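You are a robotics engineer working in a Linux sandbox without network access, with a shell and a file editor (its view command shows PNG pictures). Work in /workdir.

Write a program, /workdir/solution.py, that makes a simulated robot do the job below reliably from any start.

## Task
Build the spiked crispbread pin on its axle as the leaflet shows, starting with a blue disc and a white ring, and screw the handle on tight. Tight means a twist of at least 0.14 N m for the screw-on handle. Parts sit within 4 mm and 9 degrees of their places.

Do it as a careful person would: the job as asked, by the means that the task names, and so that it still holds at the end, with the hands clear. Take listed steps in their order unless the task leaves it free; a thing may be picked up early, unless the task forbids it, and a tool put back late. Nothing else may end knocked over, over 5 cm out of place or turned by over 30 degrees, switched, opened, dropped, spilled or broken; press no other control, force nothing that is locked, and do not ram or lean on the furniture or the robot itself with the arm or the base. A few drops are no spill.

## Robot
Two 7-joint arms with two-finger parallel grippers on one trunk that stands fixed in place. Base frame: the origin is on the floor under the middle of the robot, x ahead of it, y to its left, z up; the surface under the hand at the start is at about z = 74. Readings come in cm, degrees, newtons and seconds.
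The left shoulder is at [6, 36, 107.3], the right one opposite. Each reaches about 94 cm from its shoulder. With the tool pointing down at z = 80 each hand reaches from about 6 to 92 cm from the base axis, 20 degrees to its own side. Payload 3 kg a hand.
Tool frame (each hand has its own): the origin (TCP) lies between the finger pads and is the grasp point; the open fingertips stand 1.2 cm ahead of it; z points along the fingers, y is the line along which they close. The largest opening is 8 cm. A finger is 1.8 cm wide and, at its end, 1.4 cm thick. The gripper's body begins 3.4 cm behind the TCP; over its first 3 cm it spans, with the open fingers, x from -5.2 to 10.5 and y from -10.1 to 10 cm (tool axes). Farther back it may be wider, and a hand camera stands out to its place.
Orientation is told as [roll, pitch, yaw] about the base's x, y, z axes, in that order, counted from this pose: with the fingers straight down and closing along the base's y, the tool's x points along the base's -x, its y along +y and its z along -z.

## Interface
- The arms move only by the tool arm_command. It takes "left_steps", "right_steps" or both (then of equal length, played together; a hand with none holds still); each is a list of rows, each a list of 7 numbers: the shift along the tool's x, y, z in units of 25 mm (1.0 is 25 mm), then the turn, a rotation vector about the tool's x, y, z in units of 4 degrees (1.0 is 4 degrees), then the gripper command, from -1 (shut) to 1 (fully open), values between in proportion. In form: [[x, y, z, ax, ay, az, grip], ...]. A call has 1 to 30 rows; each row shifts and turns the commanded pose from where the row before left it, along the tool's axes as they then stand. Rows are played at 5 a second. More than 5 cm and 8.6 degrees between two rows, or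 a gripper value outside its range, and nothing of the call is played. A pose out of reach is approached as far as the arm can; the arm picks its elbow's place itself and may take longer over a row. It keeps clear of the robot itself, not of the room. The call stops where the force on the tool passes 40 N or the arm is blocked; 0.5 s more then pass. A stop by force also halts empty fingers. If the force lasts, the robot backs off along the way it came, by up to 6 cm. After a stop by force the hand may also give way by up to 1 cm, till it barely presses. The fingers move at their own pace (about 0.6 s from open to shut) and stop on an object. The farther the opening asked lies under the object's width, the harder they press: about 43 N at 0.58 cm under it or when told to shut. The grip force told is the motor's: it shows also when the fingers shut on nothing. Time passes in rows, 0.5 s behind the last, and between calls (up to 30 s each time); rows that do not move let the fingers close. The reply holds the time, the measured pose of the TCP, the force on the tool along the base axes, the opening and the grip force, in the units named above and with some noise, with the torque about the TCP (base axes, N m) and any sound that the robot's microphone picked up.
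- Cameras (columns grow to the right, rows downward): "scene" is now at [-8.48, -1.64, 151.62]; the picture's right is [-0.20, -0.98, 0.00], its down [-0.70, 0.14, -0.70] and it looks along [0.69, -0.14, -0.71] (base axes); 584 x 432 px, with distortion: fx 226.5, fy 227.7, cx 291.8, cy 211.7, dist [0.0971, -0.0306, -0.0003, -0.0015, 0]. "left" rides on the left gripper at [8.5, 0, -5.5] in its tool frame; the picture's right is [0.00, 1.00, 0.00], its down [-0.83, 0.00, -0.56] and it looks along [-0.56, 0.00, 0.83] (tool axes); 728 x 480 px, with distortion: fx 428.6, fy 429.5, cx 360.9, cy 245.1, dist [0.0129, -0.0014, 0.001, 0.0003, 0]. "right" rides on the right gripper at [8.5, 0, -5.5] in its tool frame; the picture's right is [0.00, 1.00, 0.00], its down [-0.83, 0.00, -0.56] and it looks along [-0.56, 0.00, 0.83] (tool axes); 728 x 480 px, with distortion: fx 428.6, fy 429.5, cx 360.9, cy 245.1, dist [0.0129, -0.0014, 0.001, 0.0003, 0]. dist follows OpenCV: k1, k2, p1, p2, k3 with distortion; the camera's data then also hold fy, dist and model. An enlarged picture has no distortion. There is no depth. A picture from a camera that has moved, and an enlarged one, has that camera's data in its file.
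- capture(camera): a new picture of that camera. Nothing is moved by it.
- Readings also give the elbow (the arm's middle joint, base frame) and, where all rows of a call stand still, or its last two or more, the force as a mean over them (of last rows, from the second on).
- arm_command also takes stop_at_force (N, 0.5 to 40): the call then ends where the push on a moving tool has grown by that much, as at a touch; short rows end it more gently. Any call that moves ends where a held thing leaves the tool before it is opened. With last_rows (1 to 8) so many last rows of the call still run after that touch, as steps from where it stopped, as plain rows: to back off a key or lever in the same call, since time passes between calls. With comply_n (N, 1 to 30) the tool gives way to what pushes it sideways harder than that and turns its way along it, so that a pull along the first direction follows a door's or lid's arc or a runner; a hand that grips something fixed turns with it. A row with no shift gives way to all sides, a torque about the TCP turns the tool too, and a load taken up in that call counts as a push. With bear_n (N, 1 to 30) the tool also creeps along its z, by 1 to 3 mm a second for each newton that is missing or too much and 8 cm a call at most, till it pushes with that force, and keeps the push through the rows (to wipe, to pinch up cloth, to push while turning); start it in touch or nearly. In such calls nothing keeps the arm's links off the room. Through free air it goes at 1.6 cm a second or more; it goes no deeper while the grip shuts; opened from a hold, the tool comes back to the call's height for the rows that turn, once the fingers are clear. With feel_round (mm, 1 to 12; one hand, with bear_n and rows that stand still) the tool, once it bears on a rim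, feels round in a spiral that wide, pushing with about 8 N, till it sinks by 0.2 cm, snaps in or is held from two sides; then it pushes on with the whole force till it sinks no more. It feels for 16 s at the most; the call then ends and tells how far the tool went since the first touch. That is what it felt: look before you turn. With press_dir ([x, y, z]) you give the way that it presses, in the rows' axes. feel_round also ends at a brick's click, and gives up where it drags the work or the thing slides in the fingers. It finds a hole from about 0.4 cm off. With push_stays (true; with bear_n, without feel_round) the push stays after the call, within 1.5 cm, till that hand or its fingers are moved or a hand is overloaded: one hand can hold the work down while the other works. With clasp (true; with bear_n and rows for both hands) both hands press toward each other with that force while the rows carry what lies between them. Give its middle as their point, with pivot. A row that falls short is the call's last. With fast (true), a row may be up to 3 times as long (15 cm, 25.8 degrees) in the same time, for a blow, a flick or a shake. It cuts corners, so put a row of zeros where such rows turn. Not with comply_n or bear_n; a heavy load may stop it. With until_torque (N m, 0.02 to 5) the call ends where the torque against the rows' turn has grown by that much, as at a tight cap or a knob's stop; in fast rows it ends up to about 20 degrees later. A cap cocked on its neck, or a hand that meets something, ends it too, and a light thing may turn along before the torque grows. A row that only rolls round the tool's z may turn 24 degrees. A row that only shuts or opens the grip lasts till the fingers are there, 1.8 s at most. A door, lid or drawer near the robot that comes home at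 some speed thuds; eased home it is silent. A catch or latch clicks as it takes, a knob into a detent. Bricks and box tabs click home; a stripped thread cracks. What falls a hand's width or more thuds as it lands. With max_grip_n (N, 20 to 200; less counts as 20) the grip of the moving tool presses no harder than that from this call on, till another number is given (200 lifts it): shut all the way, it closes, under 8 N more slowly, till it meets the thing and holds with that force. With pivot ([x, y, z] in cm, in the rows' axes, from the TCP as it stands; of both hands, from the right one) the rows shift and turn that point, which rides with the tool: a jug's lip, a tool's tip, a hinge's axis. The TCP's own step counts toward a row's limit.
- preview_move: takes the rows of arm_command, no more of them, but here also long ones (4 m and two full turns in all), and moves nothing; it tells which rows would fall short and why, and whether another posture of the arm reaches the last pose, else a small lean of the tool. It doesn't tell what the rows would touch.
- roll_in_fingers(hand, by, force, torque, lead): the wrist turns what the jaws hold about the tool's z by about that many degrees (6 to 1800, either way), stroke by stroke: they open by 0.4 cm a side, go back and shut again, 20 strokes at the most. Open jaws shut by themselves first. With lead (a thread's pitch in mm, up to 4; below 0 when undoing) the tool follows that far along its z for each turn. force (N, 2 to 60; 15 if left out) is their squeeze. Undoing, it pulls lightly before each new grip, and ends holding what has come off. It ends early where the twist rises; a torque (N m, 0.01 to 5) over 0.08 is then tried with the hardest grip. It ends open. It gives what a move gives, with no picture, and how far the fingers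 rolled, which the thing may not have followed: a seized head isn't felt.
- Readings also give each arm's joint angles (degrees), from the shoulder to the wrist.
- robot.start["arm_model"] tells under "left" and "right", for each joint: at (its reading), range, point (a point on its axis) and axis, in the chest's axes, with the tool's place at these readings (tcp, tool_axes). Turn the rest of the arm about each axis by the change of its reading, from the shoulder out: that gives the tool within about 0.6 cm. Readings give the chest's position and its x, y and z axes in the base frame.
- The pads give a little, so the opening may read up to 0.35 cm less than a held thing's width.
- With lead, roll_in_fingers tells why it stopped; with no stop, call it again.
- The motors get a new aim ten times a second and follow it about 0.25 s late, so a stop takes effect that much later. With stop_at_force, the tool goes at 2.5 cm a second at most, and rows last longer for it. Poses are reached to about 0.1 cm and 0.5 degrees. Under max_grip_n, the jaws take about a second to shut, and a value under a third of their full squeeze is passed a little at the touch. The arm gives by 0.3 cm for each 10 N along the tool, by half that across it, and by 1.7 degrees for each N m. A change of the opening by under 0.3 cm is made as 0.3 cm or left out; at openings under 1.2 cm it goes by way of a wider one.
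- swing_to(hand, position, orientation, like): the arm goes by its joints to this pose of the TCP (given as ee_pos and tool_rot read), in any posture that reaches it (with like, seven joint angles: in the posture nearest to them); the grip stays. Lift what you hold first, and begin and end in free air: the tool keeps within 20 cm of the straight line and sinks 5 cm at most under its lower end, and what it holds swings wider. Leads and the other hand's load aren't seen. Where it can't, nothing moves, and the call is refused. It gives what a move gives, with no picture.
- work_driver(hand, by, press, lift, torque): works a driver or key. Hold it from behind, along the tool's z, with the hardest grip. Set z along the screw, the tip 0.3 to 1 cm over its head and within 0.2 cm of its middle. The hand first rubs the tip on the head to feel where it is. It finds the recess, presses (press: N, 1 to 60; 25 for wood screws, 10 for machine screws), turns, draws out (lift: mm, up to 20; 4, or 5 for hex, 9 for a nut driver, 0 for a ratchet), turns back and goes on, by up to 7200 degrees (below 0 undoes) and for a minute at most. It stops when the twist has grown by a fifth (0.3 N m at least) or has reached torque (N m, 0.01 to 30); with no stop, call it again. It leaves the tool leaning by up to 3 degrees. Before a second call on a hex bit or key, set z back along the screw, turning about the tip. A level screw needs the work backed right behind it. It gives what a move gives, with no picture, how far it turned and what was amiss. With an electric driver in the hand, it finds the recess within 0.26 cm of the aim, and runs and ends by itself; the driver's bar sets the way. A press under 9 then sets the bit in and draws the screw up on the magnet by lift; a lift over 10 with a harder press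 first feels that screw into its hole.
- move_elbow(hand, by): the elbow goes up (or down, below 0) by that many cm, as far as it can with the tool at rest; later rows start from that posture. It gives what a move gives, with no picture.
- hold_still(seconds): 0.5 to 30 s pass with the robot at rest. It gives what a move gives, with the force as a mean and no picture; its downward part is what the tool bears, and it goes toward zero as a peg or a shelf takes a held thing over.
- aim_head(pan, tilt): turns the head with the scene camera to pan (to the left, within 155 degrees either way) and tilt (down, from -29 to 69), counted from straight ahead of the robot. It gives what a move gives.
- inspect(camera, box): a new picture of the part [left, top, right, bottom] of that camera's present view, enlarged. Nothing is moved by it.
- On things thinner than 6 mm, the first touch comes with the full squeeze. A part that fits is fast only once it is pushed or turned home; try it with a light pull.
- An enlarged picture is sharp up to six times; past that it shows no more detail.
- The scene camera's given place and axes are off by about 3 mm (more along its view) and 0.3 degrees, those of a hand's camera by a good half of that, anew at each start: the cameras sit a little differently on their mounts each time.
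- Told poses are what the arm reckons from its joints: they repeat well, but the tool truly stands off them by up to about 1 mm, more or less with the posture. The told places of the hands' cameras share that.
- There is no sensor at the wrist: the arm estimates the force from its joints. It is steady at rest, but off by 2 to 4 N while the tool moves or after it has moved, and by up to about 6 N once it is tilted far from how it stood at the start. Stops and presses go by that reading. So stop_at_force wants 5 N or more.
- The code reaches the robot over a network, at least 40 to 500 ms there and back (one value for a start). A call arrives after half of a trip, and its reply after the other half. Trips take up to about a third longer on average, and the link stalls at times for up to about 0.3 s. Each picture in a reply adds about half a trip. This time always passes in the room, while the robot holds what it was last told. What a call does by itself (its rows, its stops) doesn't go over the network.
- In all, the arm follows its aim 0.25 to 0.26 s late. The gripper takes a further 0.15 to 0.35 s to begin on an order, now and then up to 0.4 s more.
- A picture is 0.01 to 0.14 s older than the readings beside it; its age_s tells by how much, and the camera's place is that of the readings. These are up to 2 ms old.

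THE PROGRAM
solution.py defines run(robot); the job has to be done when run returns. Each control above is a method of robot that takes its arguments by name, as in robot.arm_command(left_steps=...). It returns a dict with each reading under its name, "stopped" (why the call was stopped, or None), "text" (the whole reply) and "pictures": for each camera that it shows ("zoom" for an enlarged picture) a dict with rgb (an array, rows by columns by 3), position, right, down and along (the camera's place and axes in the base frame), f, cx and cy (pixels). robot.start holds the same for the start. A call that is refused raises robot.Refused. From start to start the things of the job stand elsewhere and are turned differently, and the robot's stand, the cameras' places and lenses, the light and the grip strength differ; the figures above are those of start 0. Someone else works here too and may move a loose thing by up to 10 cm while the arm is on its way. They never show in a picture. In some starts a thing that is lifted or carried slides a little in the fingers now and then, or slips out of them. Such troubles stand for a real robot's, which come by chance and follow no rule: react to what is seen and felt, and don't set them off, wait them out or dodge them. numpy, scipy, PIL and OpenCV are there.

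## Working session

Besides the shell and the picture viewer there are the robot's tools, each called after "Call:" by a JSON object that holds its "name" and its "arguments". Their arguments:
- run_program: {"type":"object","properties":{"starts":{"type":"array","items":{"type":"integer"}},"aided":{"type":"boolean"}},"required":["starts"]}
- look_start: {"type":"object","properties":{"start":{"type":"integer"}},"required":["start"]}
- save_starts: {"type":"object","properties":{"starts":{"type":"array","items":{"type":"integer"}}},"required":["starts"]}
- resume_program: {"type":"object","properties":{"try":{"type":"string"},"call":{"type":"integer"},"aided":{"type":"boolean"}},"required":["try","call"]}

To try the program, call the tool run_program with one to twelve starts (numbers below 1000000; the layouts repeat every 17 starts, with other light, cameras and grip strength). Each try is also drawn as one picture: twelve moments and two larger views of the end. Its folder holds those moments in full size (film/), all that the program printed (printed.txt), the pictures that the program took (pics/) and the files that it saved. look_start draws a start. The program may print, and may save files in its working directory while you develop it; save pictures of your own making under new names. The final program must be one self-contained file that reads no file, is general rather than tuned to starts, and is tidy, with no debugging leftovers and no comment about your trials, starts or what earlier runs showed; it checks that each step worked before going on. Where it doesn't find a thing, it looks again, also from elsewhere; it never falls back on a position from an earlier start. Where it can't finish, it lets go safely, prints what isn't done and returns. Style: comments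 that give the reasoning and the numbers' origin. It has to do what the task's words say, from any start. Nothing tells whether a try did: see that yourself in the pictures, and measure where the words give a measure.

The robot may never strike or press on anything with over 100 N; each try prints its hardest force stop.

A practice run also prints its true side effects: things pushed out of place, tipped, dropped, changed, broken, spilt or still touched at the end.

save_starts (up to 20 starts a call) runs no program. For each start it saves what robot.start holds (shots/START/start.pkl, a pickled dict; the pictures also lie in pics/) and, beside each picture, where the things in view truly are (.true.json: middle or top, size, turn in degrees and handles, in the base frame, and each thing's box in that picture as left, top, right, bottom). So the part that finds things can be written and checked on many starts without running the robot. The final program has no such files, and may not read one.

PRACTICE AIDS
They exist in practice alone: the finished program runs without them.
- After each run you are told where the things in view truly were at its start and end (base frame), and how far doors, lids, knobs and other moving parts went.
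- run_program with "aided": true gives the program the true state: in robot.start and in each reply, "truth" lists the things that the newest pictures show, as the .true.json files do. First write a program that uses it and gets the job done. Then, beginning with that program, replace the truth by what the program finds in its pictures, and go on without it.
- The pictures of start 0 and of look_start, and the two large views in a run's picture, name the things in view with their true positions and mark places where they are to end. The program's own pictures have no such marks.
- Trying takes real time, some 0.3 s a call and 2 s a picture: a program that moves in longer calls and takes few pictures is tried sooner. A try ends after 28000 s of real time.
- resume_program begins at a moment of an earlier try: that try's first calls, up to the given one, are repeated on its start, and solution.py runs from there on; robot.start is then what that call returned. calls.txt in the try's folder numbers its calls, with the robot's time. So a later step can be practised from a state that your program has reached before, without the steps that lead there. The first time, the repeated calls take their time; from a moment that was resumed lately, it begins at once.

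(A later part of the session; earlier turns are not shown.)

```bash
cd /workdir && ls runs | tail -30 && cat build.sh && ./build.sh && wc solution.py && for f in runs/019_*/dbg.txt; do echo $f; grep "^LEAN\|^DROP" $f; done
```

```text
016_start108
016_start109
016_start110
016_start115
017_start111
017_start112
017_start113
017_start114
017_start116
017_start117
017_start118
017_start119
017_start122
017_start123
017_start125
017_start126
018_start1
018_start12
018_start13
018_start2
018_start5
018_start8
019_start1
019_start12
019_start13
019_start14
019_start2
019_start5
019_start8
019_start9
#!/bin/sh
cd /workdir; cat dev/p1.py dev/p2.py dev/p3.py "$@" > solution.py; python3 -c "import ast;ast.parse(open('/workdir/solution.py').read())"; wc -l solution.py
1708 solution.py
 1708 10274 82336 solution.py
runs/019_start1/dbg.txt
LEAN green ring on spacer [('green spiked ring', [47.2, -8.4, 75.0], 13), ('ring spacer', [50.4, -6.5, 74.4], 0)]
LEAN disc on spacer [('ring spacer', [53.3, -14.7, 74.4], 0), ('end disc', [51.5, -17.9, 75.0], 11)]
LEAN disc on spacer [('end disc', [52.6, 0.4, 75.0], 11), ('ring spacer', [55.7, 2.0, 74.4], 0)]
DROP [([61.0, -46.4, 75.5], 92)]
DROP [([41.9, 5.9, 77.5], 0)]
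runs/019_start12/dbg.txt
LEAN spacer on disc [('ring spacer', [46.8, -27.8, 74.9], 15), ('end disc', [49.1, -23.8, 74.4], 0)]
LEAN disc on white ring [('white spiked ring', [38.1, -14.2, 74.5], 0), ('end disc', [34.5, -14.3, 75.2], 15)]
LEAN green ring on spacer [('ring spacer', [54.4, 7.0, 74.4], 0), ('green spiked ring', [56.9, 8.5, 75.1], 17)]
DROP [([67.3, -20.4, 75.3], 95)]
DROP [([65.5, 43.1, 77.5], 0)]
runs/019_start13/dbg.txt
LEAN disc on white ring [('white spiked ring', [42.4, -8.8, 74.5], 0), ('end disc', [39.0, -8.6, 75.2], 15)]
LEAN white ring on spacer [('white spiked ring', [54.7, 21.3, 75.1], 15), ('ring spacer', [57.5, 19.6, 74.4], 0)]
LEAN white ring on green ring [('green spiked ring', [53.4, -1.8, 74.5], 0), ('white spiked ring', [50.8, -0.1, 75.3], 22)]
DROP [([73.5, -9.2, 75.3], 95)]
DROP [([57.9, -20.0, 77.5], 0)]
runs/019_start14/dbg.txt
LEAN spacer on spacer [('ring spacer', [46.5, 2.0, 74.4], 0), ('ring spacer', [43.9, 0.4, 75.0], 18)]
LEAN spacer on spacer [('ring spacer', [46.5, 2.0, 74.4], 0), ('ring spacer', [43.5, 3.5, 74.9], 16)]
LEAN spacer on spacer [('ring spacer', [51.9, 7.4, 75.0], 20), ('ring spacer', [54.6, 7.4, 74.4], 0)]
DROP [([71.3, -25.6, 75.5], 92)]
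DROP [([65.8, -29.8, 77.5], 0)]
runs/019_start2/dbg.txt
LEAN white ring on disc [('white spiked ring', [45.4, -12.4, 75.1], 15), ('end disc', [49.2, -14.3, 74.4], 0)]
LEAN white ring on disc [('white spiked ring', [44.9, -14.4, 75.1], 15), ('end disc', [49.2, -14.3, 74.4], 0)]
LEAN disc on disc [('end disc', [45.0, -14.3, 75.1], 13), ('end disc', [49.2, -14.3, 74.4], 0)]
DROP [([73.1, -11.1, 75.5], 92)]
DROP [([63.8, -40.4, 77.5], 0)]
runs/019_start5/dbg.txt
LEAN white ring on green ring [('green spiked ring', [54.3, -20.8, 74.5], 0), ('white spiked ring', [51.6, -22.4, 75.3], 21)]
LEAN green ring on spacer [('ring spacer', [69.6, -20.6, 74.4], 0), ('green spiked ring', [72.8, -18.9, 75.0], 14)]
LEAN green ring on disc [('end disc', [46.1, 5.6, 74.4], 0), ('green spiked ring', [49.8, 3.6, 75.1], 15)]
DROP [([72.4, -1.1, 75.5], 92)]
DROP [([72.7, 41.2, 75.5], 92)]
runs/019_start8/dbg.txt
LEAN disc on spacer [('end disc', [46.7, -7.5, 75.1], 14)]
LEAN disc on white ring [('end disc', [35.9, -20.5, 75.1], 13), ('white spiked ring', [40.2, -20.4, 74.5], 0)]
DROP [([79.7, 13.7, 75.5], 92)]
DROP [([65.1, 26.4, 77.5], 0)]
runs/019_start9/dbg.txt
LEAN disc on spacer [('ring spacer', [55.8, -17.6, 74.4], 0), ('end disc', [53.3, -19.0, 75.1], 13)]
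LEAN green ring on spacer [('ring spacer', [55.8, -17.6, 74.4], 0), ('green spiked ring', [54.0, -20.8, 75.0], 13)]
LEAN green ring on spacer [('green spiked ring', [53.7, -16.1, 75.1], 16)]
DROP [([44.3, -17.5, 75.3], 95)]
DROP [([50.7, -4.1, 77.5], 0)]
```

```bash
cd /workdir && sed -n 1,560p solution.py
```

```text
"""Builds the spiked crispbread pin on its axle and screws the handle on.

The hand cameras find the stand, the leaflet and the loose parts by fitting the
parts' outlines to the edges in the pictures. Each part is gripped from above,
measured in the fingers and threaded onto the axle. Parts that no upright hand
can get at are first dragged or carried into the open. The handle is stood on
its ferrule, taken again from above and screwed on in half turns.

Units: cm, degrees, N, N m. Places are in the base frame unless said otherwise.
"""
import copy
import itertools
from dataclasses import dataclass

import cv2
import numpy as np
from scipy import ndimage
from scipy.spatial.transform import Rotation

# ---------------------------------------------------------------- the job

# The leaflet's steps, from the collar upward; the handle follows.
ORDER = ["disc",
         "white ring", "spacer", "green ring", "spacer",
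         "white ring", "spacer", "green ring", "spacer",
         "white ring", "spacer", "green ring",
         "disc"]
RINGS = ("white ring", "green ring")

# Sizes of the kit, measured in close-up pictures.
RADIUS = {"disc": 2.9, "spacer": 1.8, "white ring": 2.9, "green ring": 2.9, "handle": 1.6}
THICK = {"disc": 0.9, "spacer": 0.9, "white ring": 1.1, "green ring": 1.1}
HUB = 2.1                                           # radius of a ring without its spikes
FIRST_SPIKE = {"white ring": 0, "green ring": 15}   # from a flat of the square hole; 12 spikes
HANDLE_LENGTH, HANDLE_FLATS, HANDLE_BROAD = 7.0, 2.0, 2.8
BLOCK = np.array([3.5, 4.0, 5.0])                   # the stand's half depth, half width, height
TABS = np.array([1.2, 6.2, 0.6])                    # its two bolted tabs, likewise
COLLAR_TOP, SHAFT_TOP, STUD_TOP = 7.75, 20.4, 22.0  # over the table
HANDLE_SINKS, HANDLE_TURNS = 0.6, 6                 # it slips onto the stud so far, then follows the M6 thread
HANDLE_SEAT = STUD_TOP - HANDLE_SINKS - 0.1 * HANDLE_TURNS
LEAFLET_WIDTH, LEAFLET_HEIGHT, LEAFLET_LEAN = 42.0, 29.0, 0.32

TABLE = 74.0                        # given with the robot; felt anew at each grasp
WORK_AREA = (26, 100, -57, 57)      # x and y of the table top that the arms cover

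# ---------------------------------------------------------------- poses

X, Y, Z = np.eye(3)
FINGERS_DOWN = np.diag([-1.0, 1.0, -1.0])   # the tool's axes at roll, pitch, yaw 0


def turn(axis, degrees):
    """Rotation matrix, or a stack of them for an array of angles."""
    return Rotation.from_rotvec(np.multiply.outer(np.radians(degrees), axis)).as_matrix()


def tool_axes(yaw, tilt=0.0):
    """Fingers down, turned by yaw; a positive tilt raises the camera's side."""
    return turn(Z, yaw) @ turn(Y, tilt) @ FINGERS_DOWN


def times(matrices, vectors):
    return (matrices @ vectors[..., None])[..., 0]


def length(vectors):
    return np.linalg.norm(vectors, axis=-1)


def azimuth(vector):
    return np.degrees(np.arctan2(vector[..., 1], vector[..., 0]))


def wrap(angle, period):
    return (angle + period / 2) % period - period / 2


def grid(*axes):
    """All combinations of the given values, one flat array for each argument."""
    return [a.ravel() for a in np.meshgrid(*axes, indexing="ij")]


@dataclass
class Pose:
    p: np.ndarray
    R: np.ndarray

    def __call__(self, points):
        return points @ self.R.T + self.p

    def __matmul__(self, other):
        return Pose(self(other.p), self.R @ other.R)

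    def __add__(self, shift):
        return Pose(self.p + shift, self.R)

    def inverse(self):
        return Pose(-self.p @ self.R, self.R.T)

    def turn_to(self, other):
        """Rotation vector (degrees, own axes) that leads to the other pose."""
        return Rotation.from_matrix(self.R.T @ other.R).as_rotvec(degrees=True)

    def toward(self, other, share):
        rotation = Rotation.from_rotvec(share * self.turn_to(other), degrees=True)
        return Pose(self.p + share * (other.p - self.p), self.R @ rotation.as_matrix())


def tool_yaw(tool):
    return wrap(azimuth(tool.R[:, 1]) - 90, 360)


def level(x, y, z, yaw=0.0):
    return Pose(np.array([x, y, z], float), turn(Z, yaw))

# ---------------------------------------------------------------- shapes


@dataclass
class Shape:
    solids: list            # convex pieces, each as the points whose hull it is
    creases: list           # visible edges inside the silhouette, as chains of points
    stacked: bool = False   # pieces of unlike colour along z: the nearer shows against the farther

    def hides(self, one, other, eye):
        """Whether one piece covers the other's outline, seen from eye (shape's frame)."""
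        gap = [abs(eye[2] - np.clip(eye[2], self.solids[i][:, 2].min(), self.solids[i][:, 2].max()))
               for i in (one, other)]
        return one != other and (not self.stacked or gap[0] < gap[1])


def circle(radius, z, count=48):
    a = np.linspace(0, 2 * np.pi, count + 1)
    return np.stack([radius * np.cos(a), radius * np.sin(a), np.full_like(a, z)], 1)


def square(half, z):
    return np.array([[1, 1, 0], [-1, 1, 0], [-1, -1, 0], [1, -1, 0], [1, 1, 0]]) * half + z * Z


def cuboid(xs, ys, zs):
    return np.array(list(itertools.product(xs, ys, zs)), float)


def puck(radius, low, high, chamfer=0.07):
    return np.vstack([circle(radius - chamfer, low), circle(radius, low + chamfer),
                      circle(radius, high - chamfer), circle(radius - chamfer, high)])


def ring_shape(kind):
    cone = np.vstack([circle(0.36, 2.08, 12), circle(0.13, 2.88, 12)]) @ turn(Y, 90).T
    spikes = [cone @ turn(Z, FIRST_SPIKE[kind] + a).T for a in range(0, 360, 30)]
    return Shape([puck(HUB, -0.55, 0.55)] + spikes, [circle(HUB - 0.03, 0.52)])


def handle_shape():
    """Origin in the middle, z from the ferrule to the top, y across the flats."""
    def section(inset, z):
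        corner = circle(0.65 - inset, z, 16)
        middles = cuboid((-0.75, 0.75), (-0.375, 0.375), (0,))
        return (corner + middles[:, None]).reshape(-1, 3)
    grip = np.vstack([section(0, -3.2), section(0, 3.1), section(0.2, 3.5)])
    return Shape([grip, puck(1.6, -3.5, -3.2, 0.04)], [], True)


def finger_solids(width):
    """The two fingers in the tool frame, a little larger than they are."""
    inner = width / 2 - 0.05
    one = [cuboid((-0.95, 0.95), (inner, inner + 1.6), (-0.6, 1.15)),
           np.vstack([cuboid((-1, 1), (inner + 0.8, inner + 1.7), (-0.6,)),
                      cuboid((-1.2, 1.2), (inner + 0.8, inner + 3.2), (-3.4,))])]
    return one + [solid * [1, -1, 1] for solid in one]


def pad_shape(width):
    """The borders of the black finger pads that the hand's own camera sees."""
    one = [np.array(line) + width / 2 * Y for line in PAD_BORDERS]
    return Shape([], one + [line * [1, -1, 1] for line in one])


# Tool frame, y from the pad's face; the mean of what many hand cameras show.
PAD_BORDERS = [[(0.67, 1.00, 1.19), (0.67, 0.01, 1.16)],
               [(0.88, 0.99, 0.85), (0.88, 0.965, -0.50)],
               [(0.85, 0.835, -0.54), (-0.88, 0.85, -0.525), (-0.88, 0.015, -0.505), (-0.88, 0.02, 0.15)]]
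SHAPES = {"disc": Shape([puck(2.9, -0.45, 0.45)], []),
          "spacer": Shape([puck(1.8, -0.45, 0.45)], []),
          "white ring": ring_shape("white ring"), "green ring": ring_shape("green ring"),
          "handle": handle_shape()}
SQUARE_HOLE = Shape([], [square(0.70, 0.55), square(0.55, 0.40)])
BLOCK_TOP = square(BLOCK, 0) + BLOCK[2] * Z
STAND = Shape([BLOCK_TOP, puck(1.6, COLLAR_TOP - 0.3, COLLAR_TOP, 0.03),
               cuboid((-0.5, 0.5), (-0.5, 0.5), (COLLAR_TOP, SHAFT_TOP)),
               puck(0.3, SHAFT_TOP, STUD_TOP, 0.09)], [], True)

# ---------------------------------------------------------------- pictures


def inside(hull, points, margin):
    """Which points lie in the convex polygon grown by the margin (pixels)."""
    side = np.roll(hull, -1, 0) - hull
    outward = side[:, ::-1] * [1, -1] / np.maximum(length(side), 1e-9)[:, None]
    return (points @ outward.T - (hull * outward).sum(1)).max(1) < margin


class View:
    """An undistorted picture of a hand camera, with the camera's and the tool's pose."""

    def __init__(self, picture, told_mount, mount, width):
        self.tool = camera_pose(picture) @ told_mount.inverse()
        self.camera = self.tool @ mount
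        self.width = width
        self.f = picture["f"]
        self.centre = np.array([picture["cx"], picture["cy"]])
        lens = np.array([[self.f, 0, self.centre[0]], [0, self.f, self.centre[1]], [0, 0, 1]])
        real = lens.copy()
        real[1, 1] = picture.get("fy", self.f)
        self.size = picture["rgb"].shape[1::-1]
        maps = cv2.initUndistortRectifyMap(real, np.array(picture.get("dist", np.zeros(5))),
                                           None, lens, self.size, cv2.CV_32FC1)
        rgb = cv2.remap(picture["rgb"].astype(np.float32), *maps, cv2.INTER_LINEAR,
                        borderMode=cv2.BORDER_REPLICATE)
        # The table is grey and fills most of a picture: its colour is the colour cast.
        rgb = cv2.GaussianBlur(rgb, (0, 0), 0.7) + 4
        self.rgb = rgb / np.median(rgb / rgb.mean(2, keepdims=True), (0, 1))
        self.blinds = [self.blind(self.tool(solid)) for solid in finger_solids(width)]

    def without(self, solids):
        """The same view, blind also where these solids are."""
        view = copy.copy(self)
        view.blinds = self.blinds + [self.blind(solid) for solid in solids]
        return view

    def in_tool_frame(self):
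        view = copy.copy(self)
        view.camera, view.tool = self.tool.inverse() @ self.camera, level(0, 0, 0)
        return view

    def area(self, hulls):
        mask = np.zeros(self.size[::-1], np.uint8)
        for hull in hulls:
            cv2.fillConvexPoly(mask, np.round(hull).astype(np.int32), 1)
        return mask

    def depth(self, points):
        return np.maximum((points - self.camera.p) @ self.camera.R[:, 2], 0.5)

    def project(self, points):
        across = (points - self.camera.p) @ self.camera.R[:, :2]
        return self.centre + self.f * across / self.depth(points)[..., None]

    def at_height(self, point, z):
        """Where the line of sight to the point passes this height."""
        sight = point - self.camera.p
        return self.camera.p + sight * (z - self.camera.p[2]) / sight[2]

    def hull(self, points):
        return cv2.convexHull(self.project(points).astype(np.float32))[:, 0]

    def blind(self, solid):
        """The solid's outline in the picture, and the depth from which on it hides things."""
        return self.hull(solid), self.depth(solid).min()

    def hidden(self):
        return self.area(hull for hull, _ in self.blinds)

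    def shows(self, points):
        pixels = self.project(points)
        seen = ((pixels > 3) & (pixels < np.array(self.size) - 4)).all(1)
        for hull, depth in self.blinds:
            seen &= ~(inside(hull, pixels, 1) & (self.depth(points) > depth))
        return seen

    def sample(self, pixels):
        """Colours at a two-dimensional array of pixel places."""
        return cv2.remap(self.rgb, pixels.astype(np.float32), None, cv2.INTER_LINEAR,
                         borderMode=cv2.BORDER_REPLICATE)

    def outline(self, shape, pose, spacing=3.0):
        """Points (shape's frame) on the edges in view, their normals in the picture,
        and the share of the whole outline that they make up."""
        chains = []
        for solid in shape.solids:
            corners = cv2.convexHull(self.project(pose(solid)).astype(np.float32), returnPoints=False)[:, 0]
            chains.append(solid[np.append(corners, corners[0])])
        hulls = [self.project(pose(chain[:-1])) for chain in chains]
        eye = pose.inverse()(self.camera.p)
        points, normals = [], []
        for index, chain in enumerate(chains + shape.creases):
            steps = np.diff(self.project(pose(chain)), axis=0)
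            way = np.append(0, np.cumsum(length(steps) + 1e-9))
            at = np.arange(spacing / 2, min(way[-1], 3000), spacing)
            step = steps[np.searchsorted(way, at) - 1]
            spots = np.stack([np.interp(at, way, column) for column in chain.T], 1)
            free = np.ones(len(at), bool)
            if index < len(hulls):
                pixels = self.project(pose(spots))
                for other, hull in enumerate(hulls):
                    if shape.hides(other, index, eye):
                        free &= ~inside(hull, pixels, 1)
            points.append(spots[free])
            normals.append((step[:, ::-1] * [1, -1] / length(step)[:, None])[free])
        points, normals = np.vstack(points), np.vstack(normals)
        seen = self.shows(pose(points))
        return points[seen], normals[seen], seen.sum() / max(len(seen), 1)

    def contrast(self, pixels, normals, offsets):
        """Colour change per pixel along the normals, relative to the brightness there."""
        places = pixels[:, None] + normals[:, None] * offsets[..., None]
        before, after = (self.sample(places + way * normals[:, None]) for way in (-0.75, 0.75))
        change = after - before
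        grey = change.mean(2, keepdims=True)
        # Shadows change the brightness only, so a change of hue counts three times.
        size = length(grey + 3 * (change - grey)) / np.sqrt(3) / 1.5
        return size / (before.mean((1, 2))[:, None] + 20)


def camera_pose(picture):
    return Pose(np.array(picture["position"]),
                np.stack([picture["right"], picture["down"], picture["along"]], 1))


EDGE = 0.02     # contrast of an edge; grain and the table's marbling stay near 0.01
GOOD_FIT = 0.55     # share of an outline on edges: parts reach 0.65 to 1, the bare table 0.2


def fit(views, shape, guess, play, reach=0.3):
    """Moves the shape's outline onto the nearest edges in the views.

    play: how far (cm along, degrees about the base axes) the pose may be off the
    guess; 0 holds it. reach: how far (cm) from the outline an edge is looked for.
    Returns the pose and how well it is borne out, from 0 to 1.
    """
    play = np.append(play[:3], np.radians(play[3:]))
    pose, moved = guess, np.zeros(6)
    for span in reach * np.array([1, 0.7, 0.45, 0.3, 0.2]):
        rows, gaps, weights = [], [], []
        for view in views:
            points, normals, _ = view.outline(shape, pose)
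            if len(points) < 12:
                continue
            points = pose(points)
            pixels, scale = view.project(points), view.f / view.depth(points)
            steps = np.linspace(-1, 1, 25)
            limit = np.maximum(span * scale, 2.5)
            contrast = view.contrast(pixels, normals, limit[:, None] * steps)
            is_peak = (contrast[:, 1:-1] >= contrast[:, :-2]) & (contrast[:, 1:-1] > contrast[:, 2:])
            merit = is_peak * np.sqrt(contrast[:, 1:-1]) * (1 - 0.5 * steps[1:-1] ** 2)
            best = merit.argmax(1)
            found = merit.max(1) > 0
            gaps.append(steps[best + 1] * limit / scale)
            weights.append(found * np.minimum(contrast[np.arange(len(best)), best + 1] / (2 * EDGE), 1) ** 2)
            slope = ((pixels - view.centre) * normals).sum(1) / view.f
            push = np.column_stack([normals, -slope]) @ view.camera.R.T
            rows.append(np.hstack([push, np.cross(points - pose.p, push)]) * play)
        if not rows:
            return guess, 0.0
        rows, gaps, weights = np.vstack(rows), np.hstack(gaps), np.hstack(weights)
        # Neighbouring edge points err alike, so all of them count as 40 of 0.3 mm each.
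        weights = weights * 40 / len(weights) / 0.03 ** 2
        step = np.zeros(6)
        for _ in range(5):
            robust = weights / (1 + ((gaps - rows @ step) / (0.4 * span)) ** 2) ** 2
            step = np.linalg.solve((rows.T * robust) @ rows + np.eye(6), (rows.T * robust) @ gaps - moved)
        moved += step
        step *= play
        pose = Pose(pose.p + step[:3], Rotation.from_rotvec(step[3:]).as_matrix() @ pose.R)
    return pose, np.mean([support(view, shape, pose) for view in views])


def support(view, shape, pose):
    """Share of the outline in view that lies on an edge; 0 if too little of it shows to tell."""
    points, normals, share = view.outline(shape, pose)
    if share < 0.35 and len(points) < 80:
        return 0.0
    offsets = np.tile(np.arange(-4.0, 5), (len(points), 1))
    contrast = view.contrast(view.project(pose(points)), normals, offsets)
    on, beside = contrast[:, 3:6].max(1), contrast[:, [0, 1, 7, 8]].mean(1)
    return np.mean(np.clip((on - beside) / EDGE, 0, 1))


def best_fit(view, shape, guesses, play, reach=0.3, keep=3):
    """Fits from the few most promising guesses and returns the best result."""
    guesses = sorted(guesses, key=lambda guess: -support(view, shape, guess))[:keep]
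    return max((fit([view], shape, guess, play, reach) for guess in guesses), key=lambda result: result[1])


def true_mount(view):
    """The camera's pose in the tool frame, from where it sees its own finger pads.

    The told mount is off by about 2 mm, more than a ring's spikes allow on the pads.
    """
    pads = pad_shape(view.width)
    corners = np.vstack(pads.creases).reshape(2, -1, 3)
    black = view.tool((0.85 * corners + 0.15 * corners.mean(1, keepdims=True)).reshape(-1, 3))
    shifts = np.stack(grid(*[np.linspace(-0.7, 0.7, 21)] * 3), 1)
    darkest = shifts[view.sample(view.project(black + shifts[:, None])).mean((1, 2)).argmin()]
    unblinded = copy.copy(view)
    unblinded.blinds = []
    tool, quality = fit([unblinded], pads, view.tool + darkest, [0.5] * 3 + [0.25] * 3, 0.25)
    return tool.inverse() @ view.camera, quality

# ---------------------------------------------------------------- finding things


@dataclass(eq=False)
class Part:
    kind: str
    pose: Pose
    distance: float     # from the camera that placed it; nearer is truer


def has_spin(kind):
    """Whether its turn about its own axis shows."""
    return kind in RINGS + ("handle",)


def colours(rgb):
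    """Which pixels have each part's colour. The limits lie halfway between the logarithms
    of red/green and blue/green that the parts and the grey table show."""
    red, blue = np.log(rgb[..., 0] / rgb[..., 1]), np.log(rgb[..., 2] / rgb[..., 1])
    yellow = (red > 0) & (blue < -0.45 - 0.9 * red)
    return {"disc": (red < -0.15) & (blue > 0.12),
            "green ring": (red < -0.17) & (blue < -0.17),
            "white ring": (abs(red) < 0.15) & (abs(blue) < 0.2),
            "spacer": yellow,
            "wood": (red > 0.06) & (red - blue > 0.2) & ~yellow}


class Plan:
    """A view redrawn as seen from straight above, true to scale at the height z."""
    SCALE = 7       # pixels to the cm: four across the narrow end of a spike

    def __init__(self, view, z):
        x, y = np.meshgrid(np.arange(*WORK_AREA[:2], 1 / self.SCALE),
                           np.arange(*WORK_AREA[2:], 1 / self.SCALE), indexing="ij")
        points = np.stack([x, y, np.full_like(x, z)], -1)
        pixels = view.project(points).astype(np.float32)
        seen = cv2.remap(1 - view.hidden(), pixels, None, cv2.INTER_NEAREST) & (view.depth(points) > 2)
        left, top, width, height = cv2.boundingRect(seen)
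        cut = np.s_[top:top + max(height, 2), left:left + max(width, 2)]
        self.points, self.seen, self.rgb = points[cut], seen[cut] > 0, view.sample(pixels[cut])
        self.colours = {name: mask & self.seen for name, mask in colours(self.rgb).items()}

    def over_band(self, image, inner, outer, waves=0):
        """Mean over a ring round each place; with waves, of the pattern that repeats so often."""
        reach = int(outer * self.SCALE) + 1
        x, y = np.mgrid[-reach:reach + 1, -reach:reach + 1] / self.SCALE
        band = (np.hypot(x, y) >= inner) & (np.hypot(x, y) <= outer)
        if not waves:
            return cv2.filter2D(image.astype(np.float32), -1, band / band.sum())
        wave = np.exp(1j * waves * np.arctan2(y, x))
        kernel = band * (wave - wave[band].mean()) / band.sum()
        return cv2.filter2D(image, -1, kernel.real) + 1j * cv2.filter2D(image, -1, kernel.imag)

    def peaks(self, score, least):
        score = score + 1e-4 * cv2.GaussianBlur(score, (0, 0), 3)
        top = (score == ndimage.maximum_filter(score, 2 * self.SCALE + 1)) & (score > least)
        return sorted(zip(*np.nonzero(top)), key=lambda place: -score[place])[:16]

    def wood_patches(self):
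        """The points of each wood-coloured patch, with its area in square cm."""
        mask = cv2.morphologyEx(self.colours["wood"].astype(np.uint8), cv2.MORPH_OPEN, np.ones((5, 5)))
        count, labels = cv2.connectedComponents(mask)
        patches = [self.points[labels == label] for label in range(1, count)]
        return [(patch, len(patch) / self.SCALE ** 2) for patch in patches]


def has_colour(view, kind, pose):
    """Whether a part at this pose shows the colour of its kind; a flat one, on its top face."""
    if kind == "handle":
        return brown_match(view, pose) > 0.6
    face = pose(circle(1.4, THICK[kind] / 2))
    pixels = view.project(face[view.shows(face)])
    return len(pixels) > 10 and colours(view.sample(pixels[None]))[kind].mean() > 0.55


def turn_to_hole(view, pose):
    """The spikes repeat every 30 degrees; the square hole tells which of three turns is true."""
    turns = [pose @ level(0, 0, 0, yaw) for yaw in (0, 30, 60)]
    return max(turns, key=lambda turned: hole_contrast(view, turned))


def hole_contrast(view, pose):
    points, normals, _ = view.outline(SQUARE_HOLE, pose, spacing=1.0)
    if not len(points):
        return 0.0
    offsets = np.tile([-1.0, 0, 1], (len(points), 1))
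    return np.sqrt(view.contrast(view.project(pose(points)), normals, offsets)).mean()


def on_table(kind):
    """The play of a part that lies flat."""
    return [1, 1, 0.05, 0, 0, 15 * has_spin(kind)]


def is_in_full_view(view, kind, pose, least=0.7):
    """A mere piece of an outline would fit in many ways."""
    return view.outline(SHAPES[kind], pose)[2] > least


def or_leaning(view, kind, pose, quality):
    """A part that has fallen may lean on a neighbour, at 10 to 30 degrees. Returns such a fit
    where it explains the picture much better than the given one, else the given one."""
    if quality > 0.8 or not has_colour(view, kind, pose):
        return pose, quality
    height = TABLE + THICK[kind] / 2 + RADIUS[kind] * np.sin(np.radians(20))
    middle, spin = view.at_height(pose.p, height), turn(Z, azimuth(pose.R[:, 0]))
    guesses = [Pose(middle, turn(axis, 20) @ spin) for axis in circle(1, 0, 8)[:-1]]
    other, better = best_fit(view, SHAPES[kind], guesses, [0.5, 0.5, 0.2, 8, 8, 15 * has_spin(kind)], 0.5)
    leans = other.R[2, 2] < np.cos(np.radians(9)) and better > max(quality + 0.15, 0.8)
    return (other, better) if leans and is_in_full_view(view, kind, other) else (pose, quality)


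def lying_handle(middle, heading, roll):
    """It rests on the ferrule's rim and its far end, so that end dips a little."""
    half_height = np.hypot(HANDLE_BROAD * np.cos(np.radians(roll)), HANDLE_FLATS * np.sin(np.radians(roll))) / 2
    dip = np.degrees((RADIUS["handle"] - half_height) / (HANDLE_LENGTH - 0.7))
    return Pose(np.array([middle[0], middle[1], TABLE + (RADIUS["handle"] + half_height) / 2]),
                turn(Z, heading) @ turn(Y, 90 + dip) @ turn(Z, roll))


def is_standing(pose):
    return pose.R[2, 2] > 0.9


def grip_area(view, pose):
    """Where a handle at this pose is brown in the picture.
    The grey ferrule leaves little of an edge on the grey table, but it covers the brown."""
    shape = SHAPES["handle"]
    grip, ferrule = (view.area([view.hull(pose(solid))]) for solid in shape.solids)
    return grip > ferrule * shape.hides(1, 0, pose.inverse()(view.camera.p))


def brown_match(view, pose):
    """Overlap of the brown in the picture with the handle's grip at this pose, 0 to 1."""
    expected = grip_area(view, pose)
    near = cv2.dilate(expected.astype(np.uint8), np.ones((21, 21))) > view.hidden()
    expected, brown = expected[near], colours(view.rgb[near])["wood"]
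    return (expected & brown).sum() / max((expected | brown).sum(), 1)


def slide_onto(view, worth, pose, heading):
    """Slides and turns the handle on the table until its grip covers the most of an image's worth."""
    def gain(candidate):
        return worth[grip_area(view, candidate)].sum()

    along, across = turn(Z, heading).T[:2]
    best = gain(pose)
    for step in (1.6, 0.8, 0.4, 0.2):
        for shift, degrees in 2 * [(along, 0), (across / 2, 0), (0, 10)]:
            for way in (step, -step):
                while gain(moved := Pose(pose.p + way * shift, turn(Z, way * degrees) @ pose.R)) > best:
                    pose, best = moved, gain(moved)
    return pose


def find_handle(view, patch):
    """Fits the handle to a brown patch: lying either way round and on any side, or standing."""
    middle = patch.mean(0)
    heading = azimuth(np.linalg.svd((patch - middle)[:, :2], full_matrices=False)[2][0])
```

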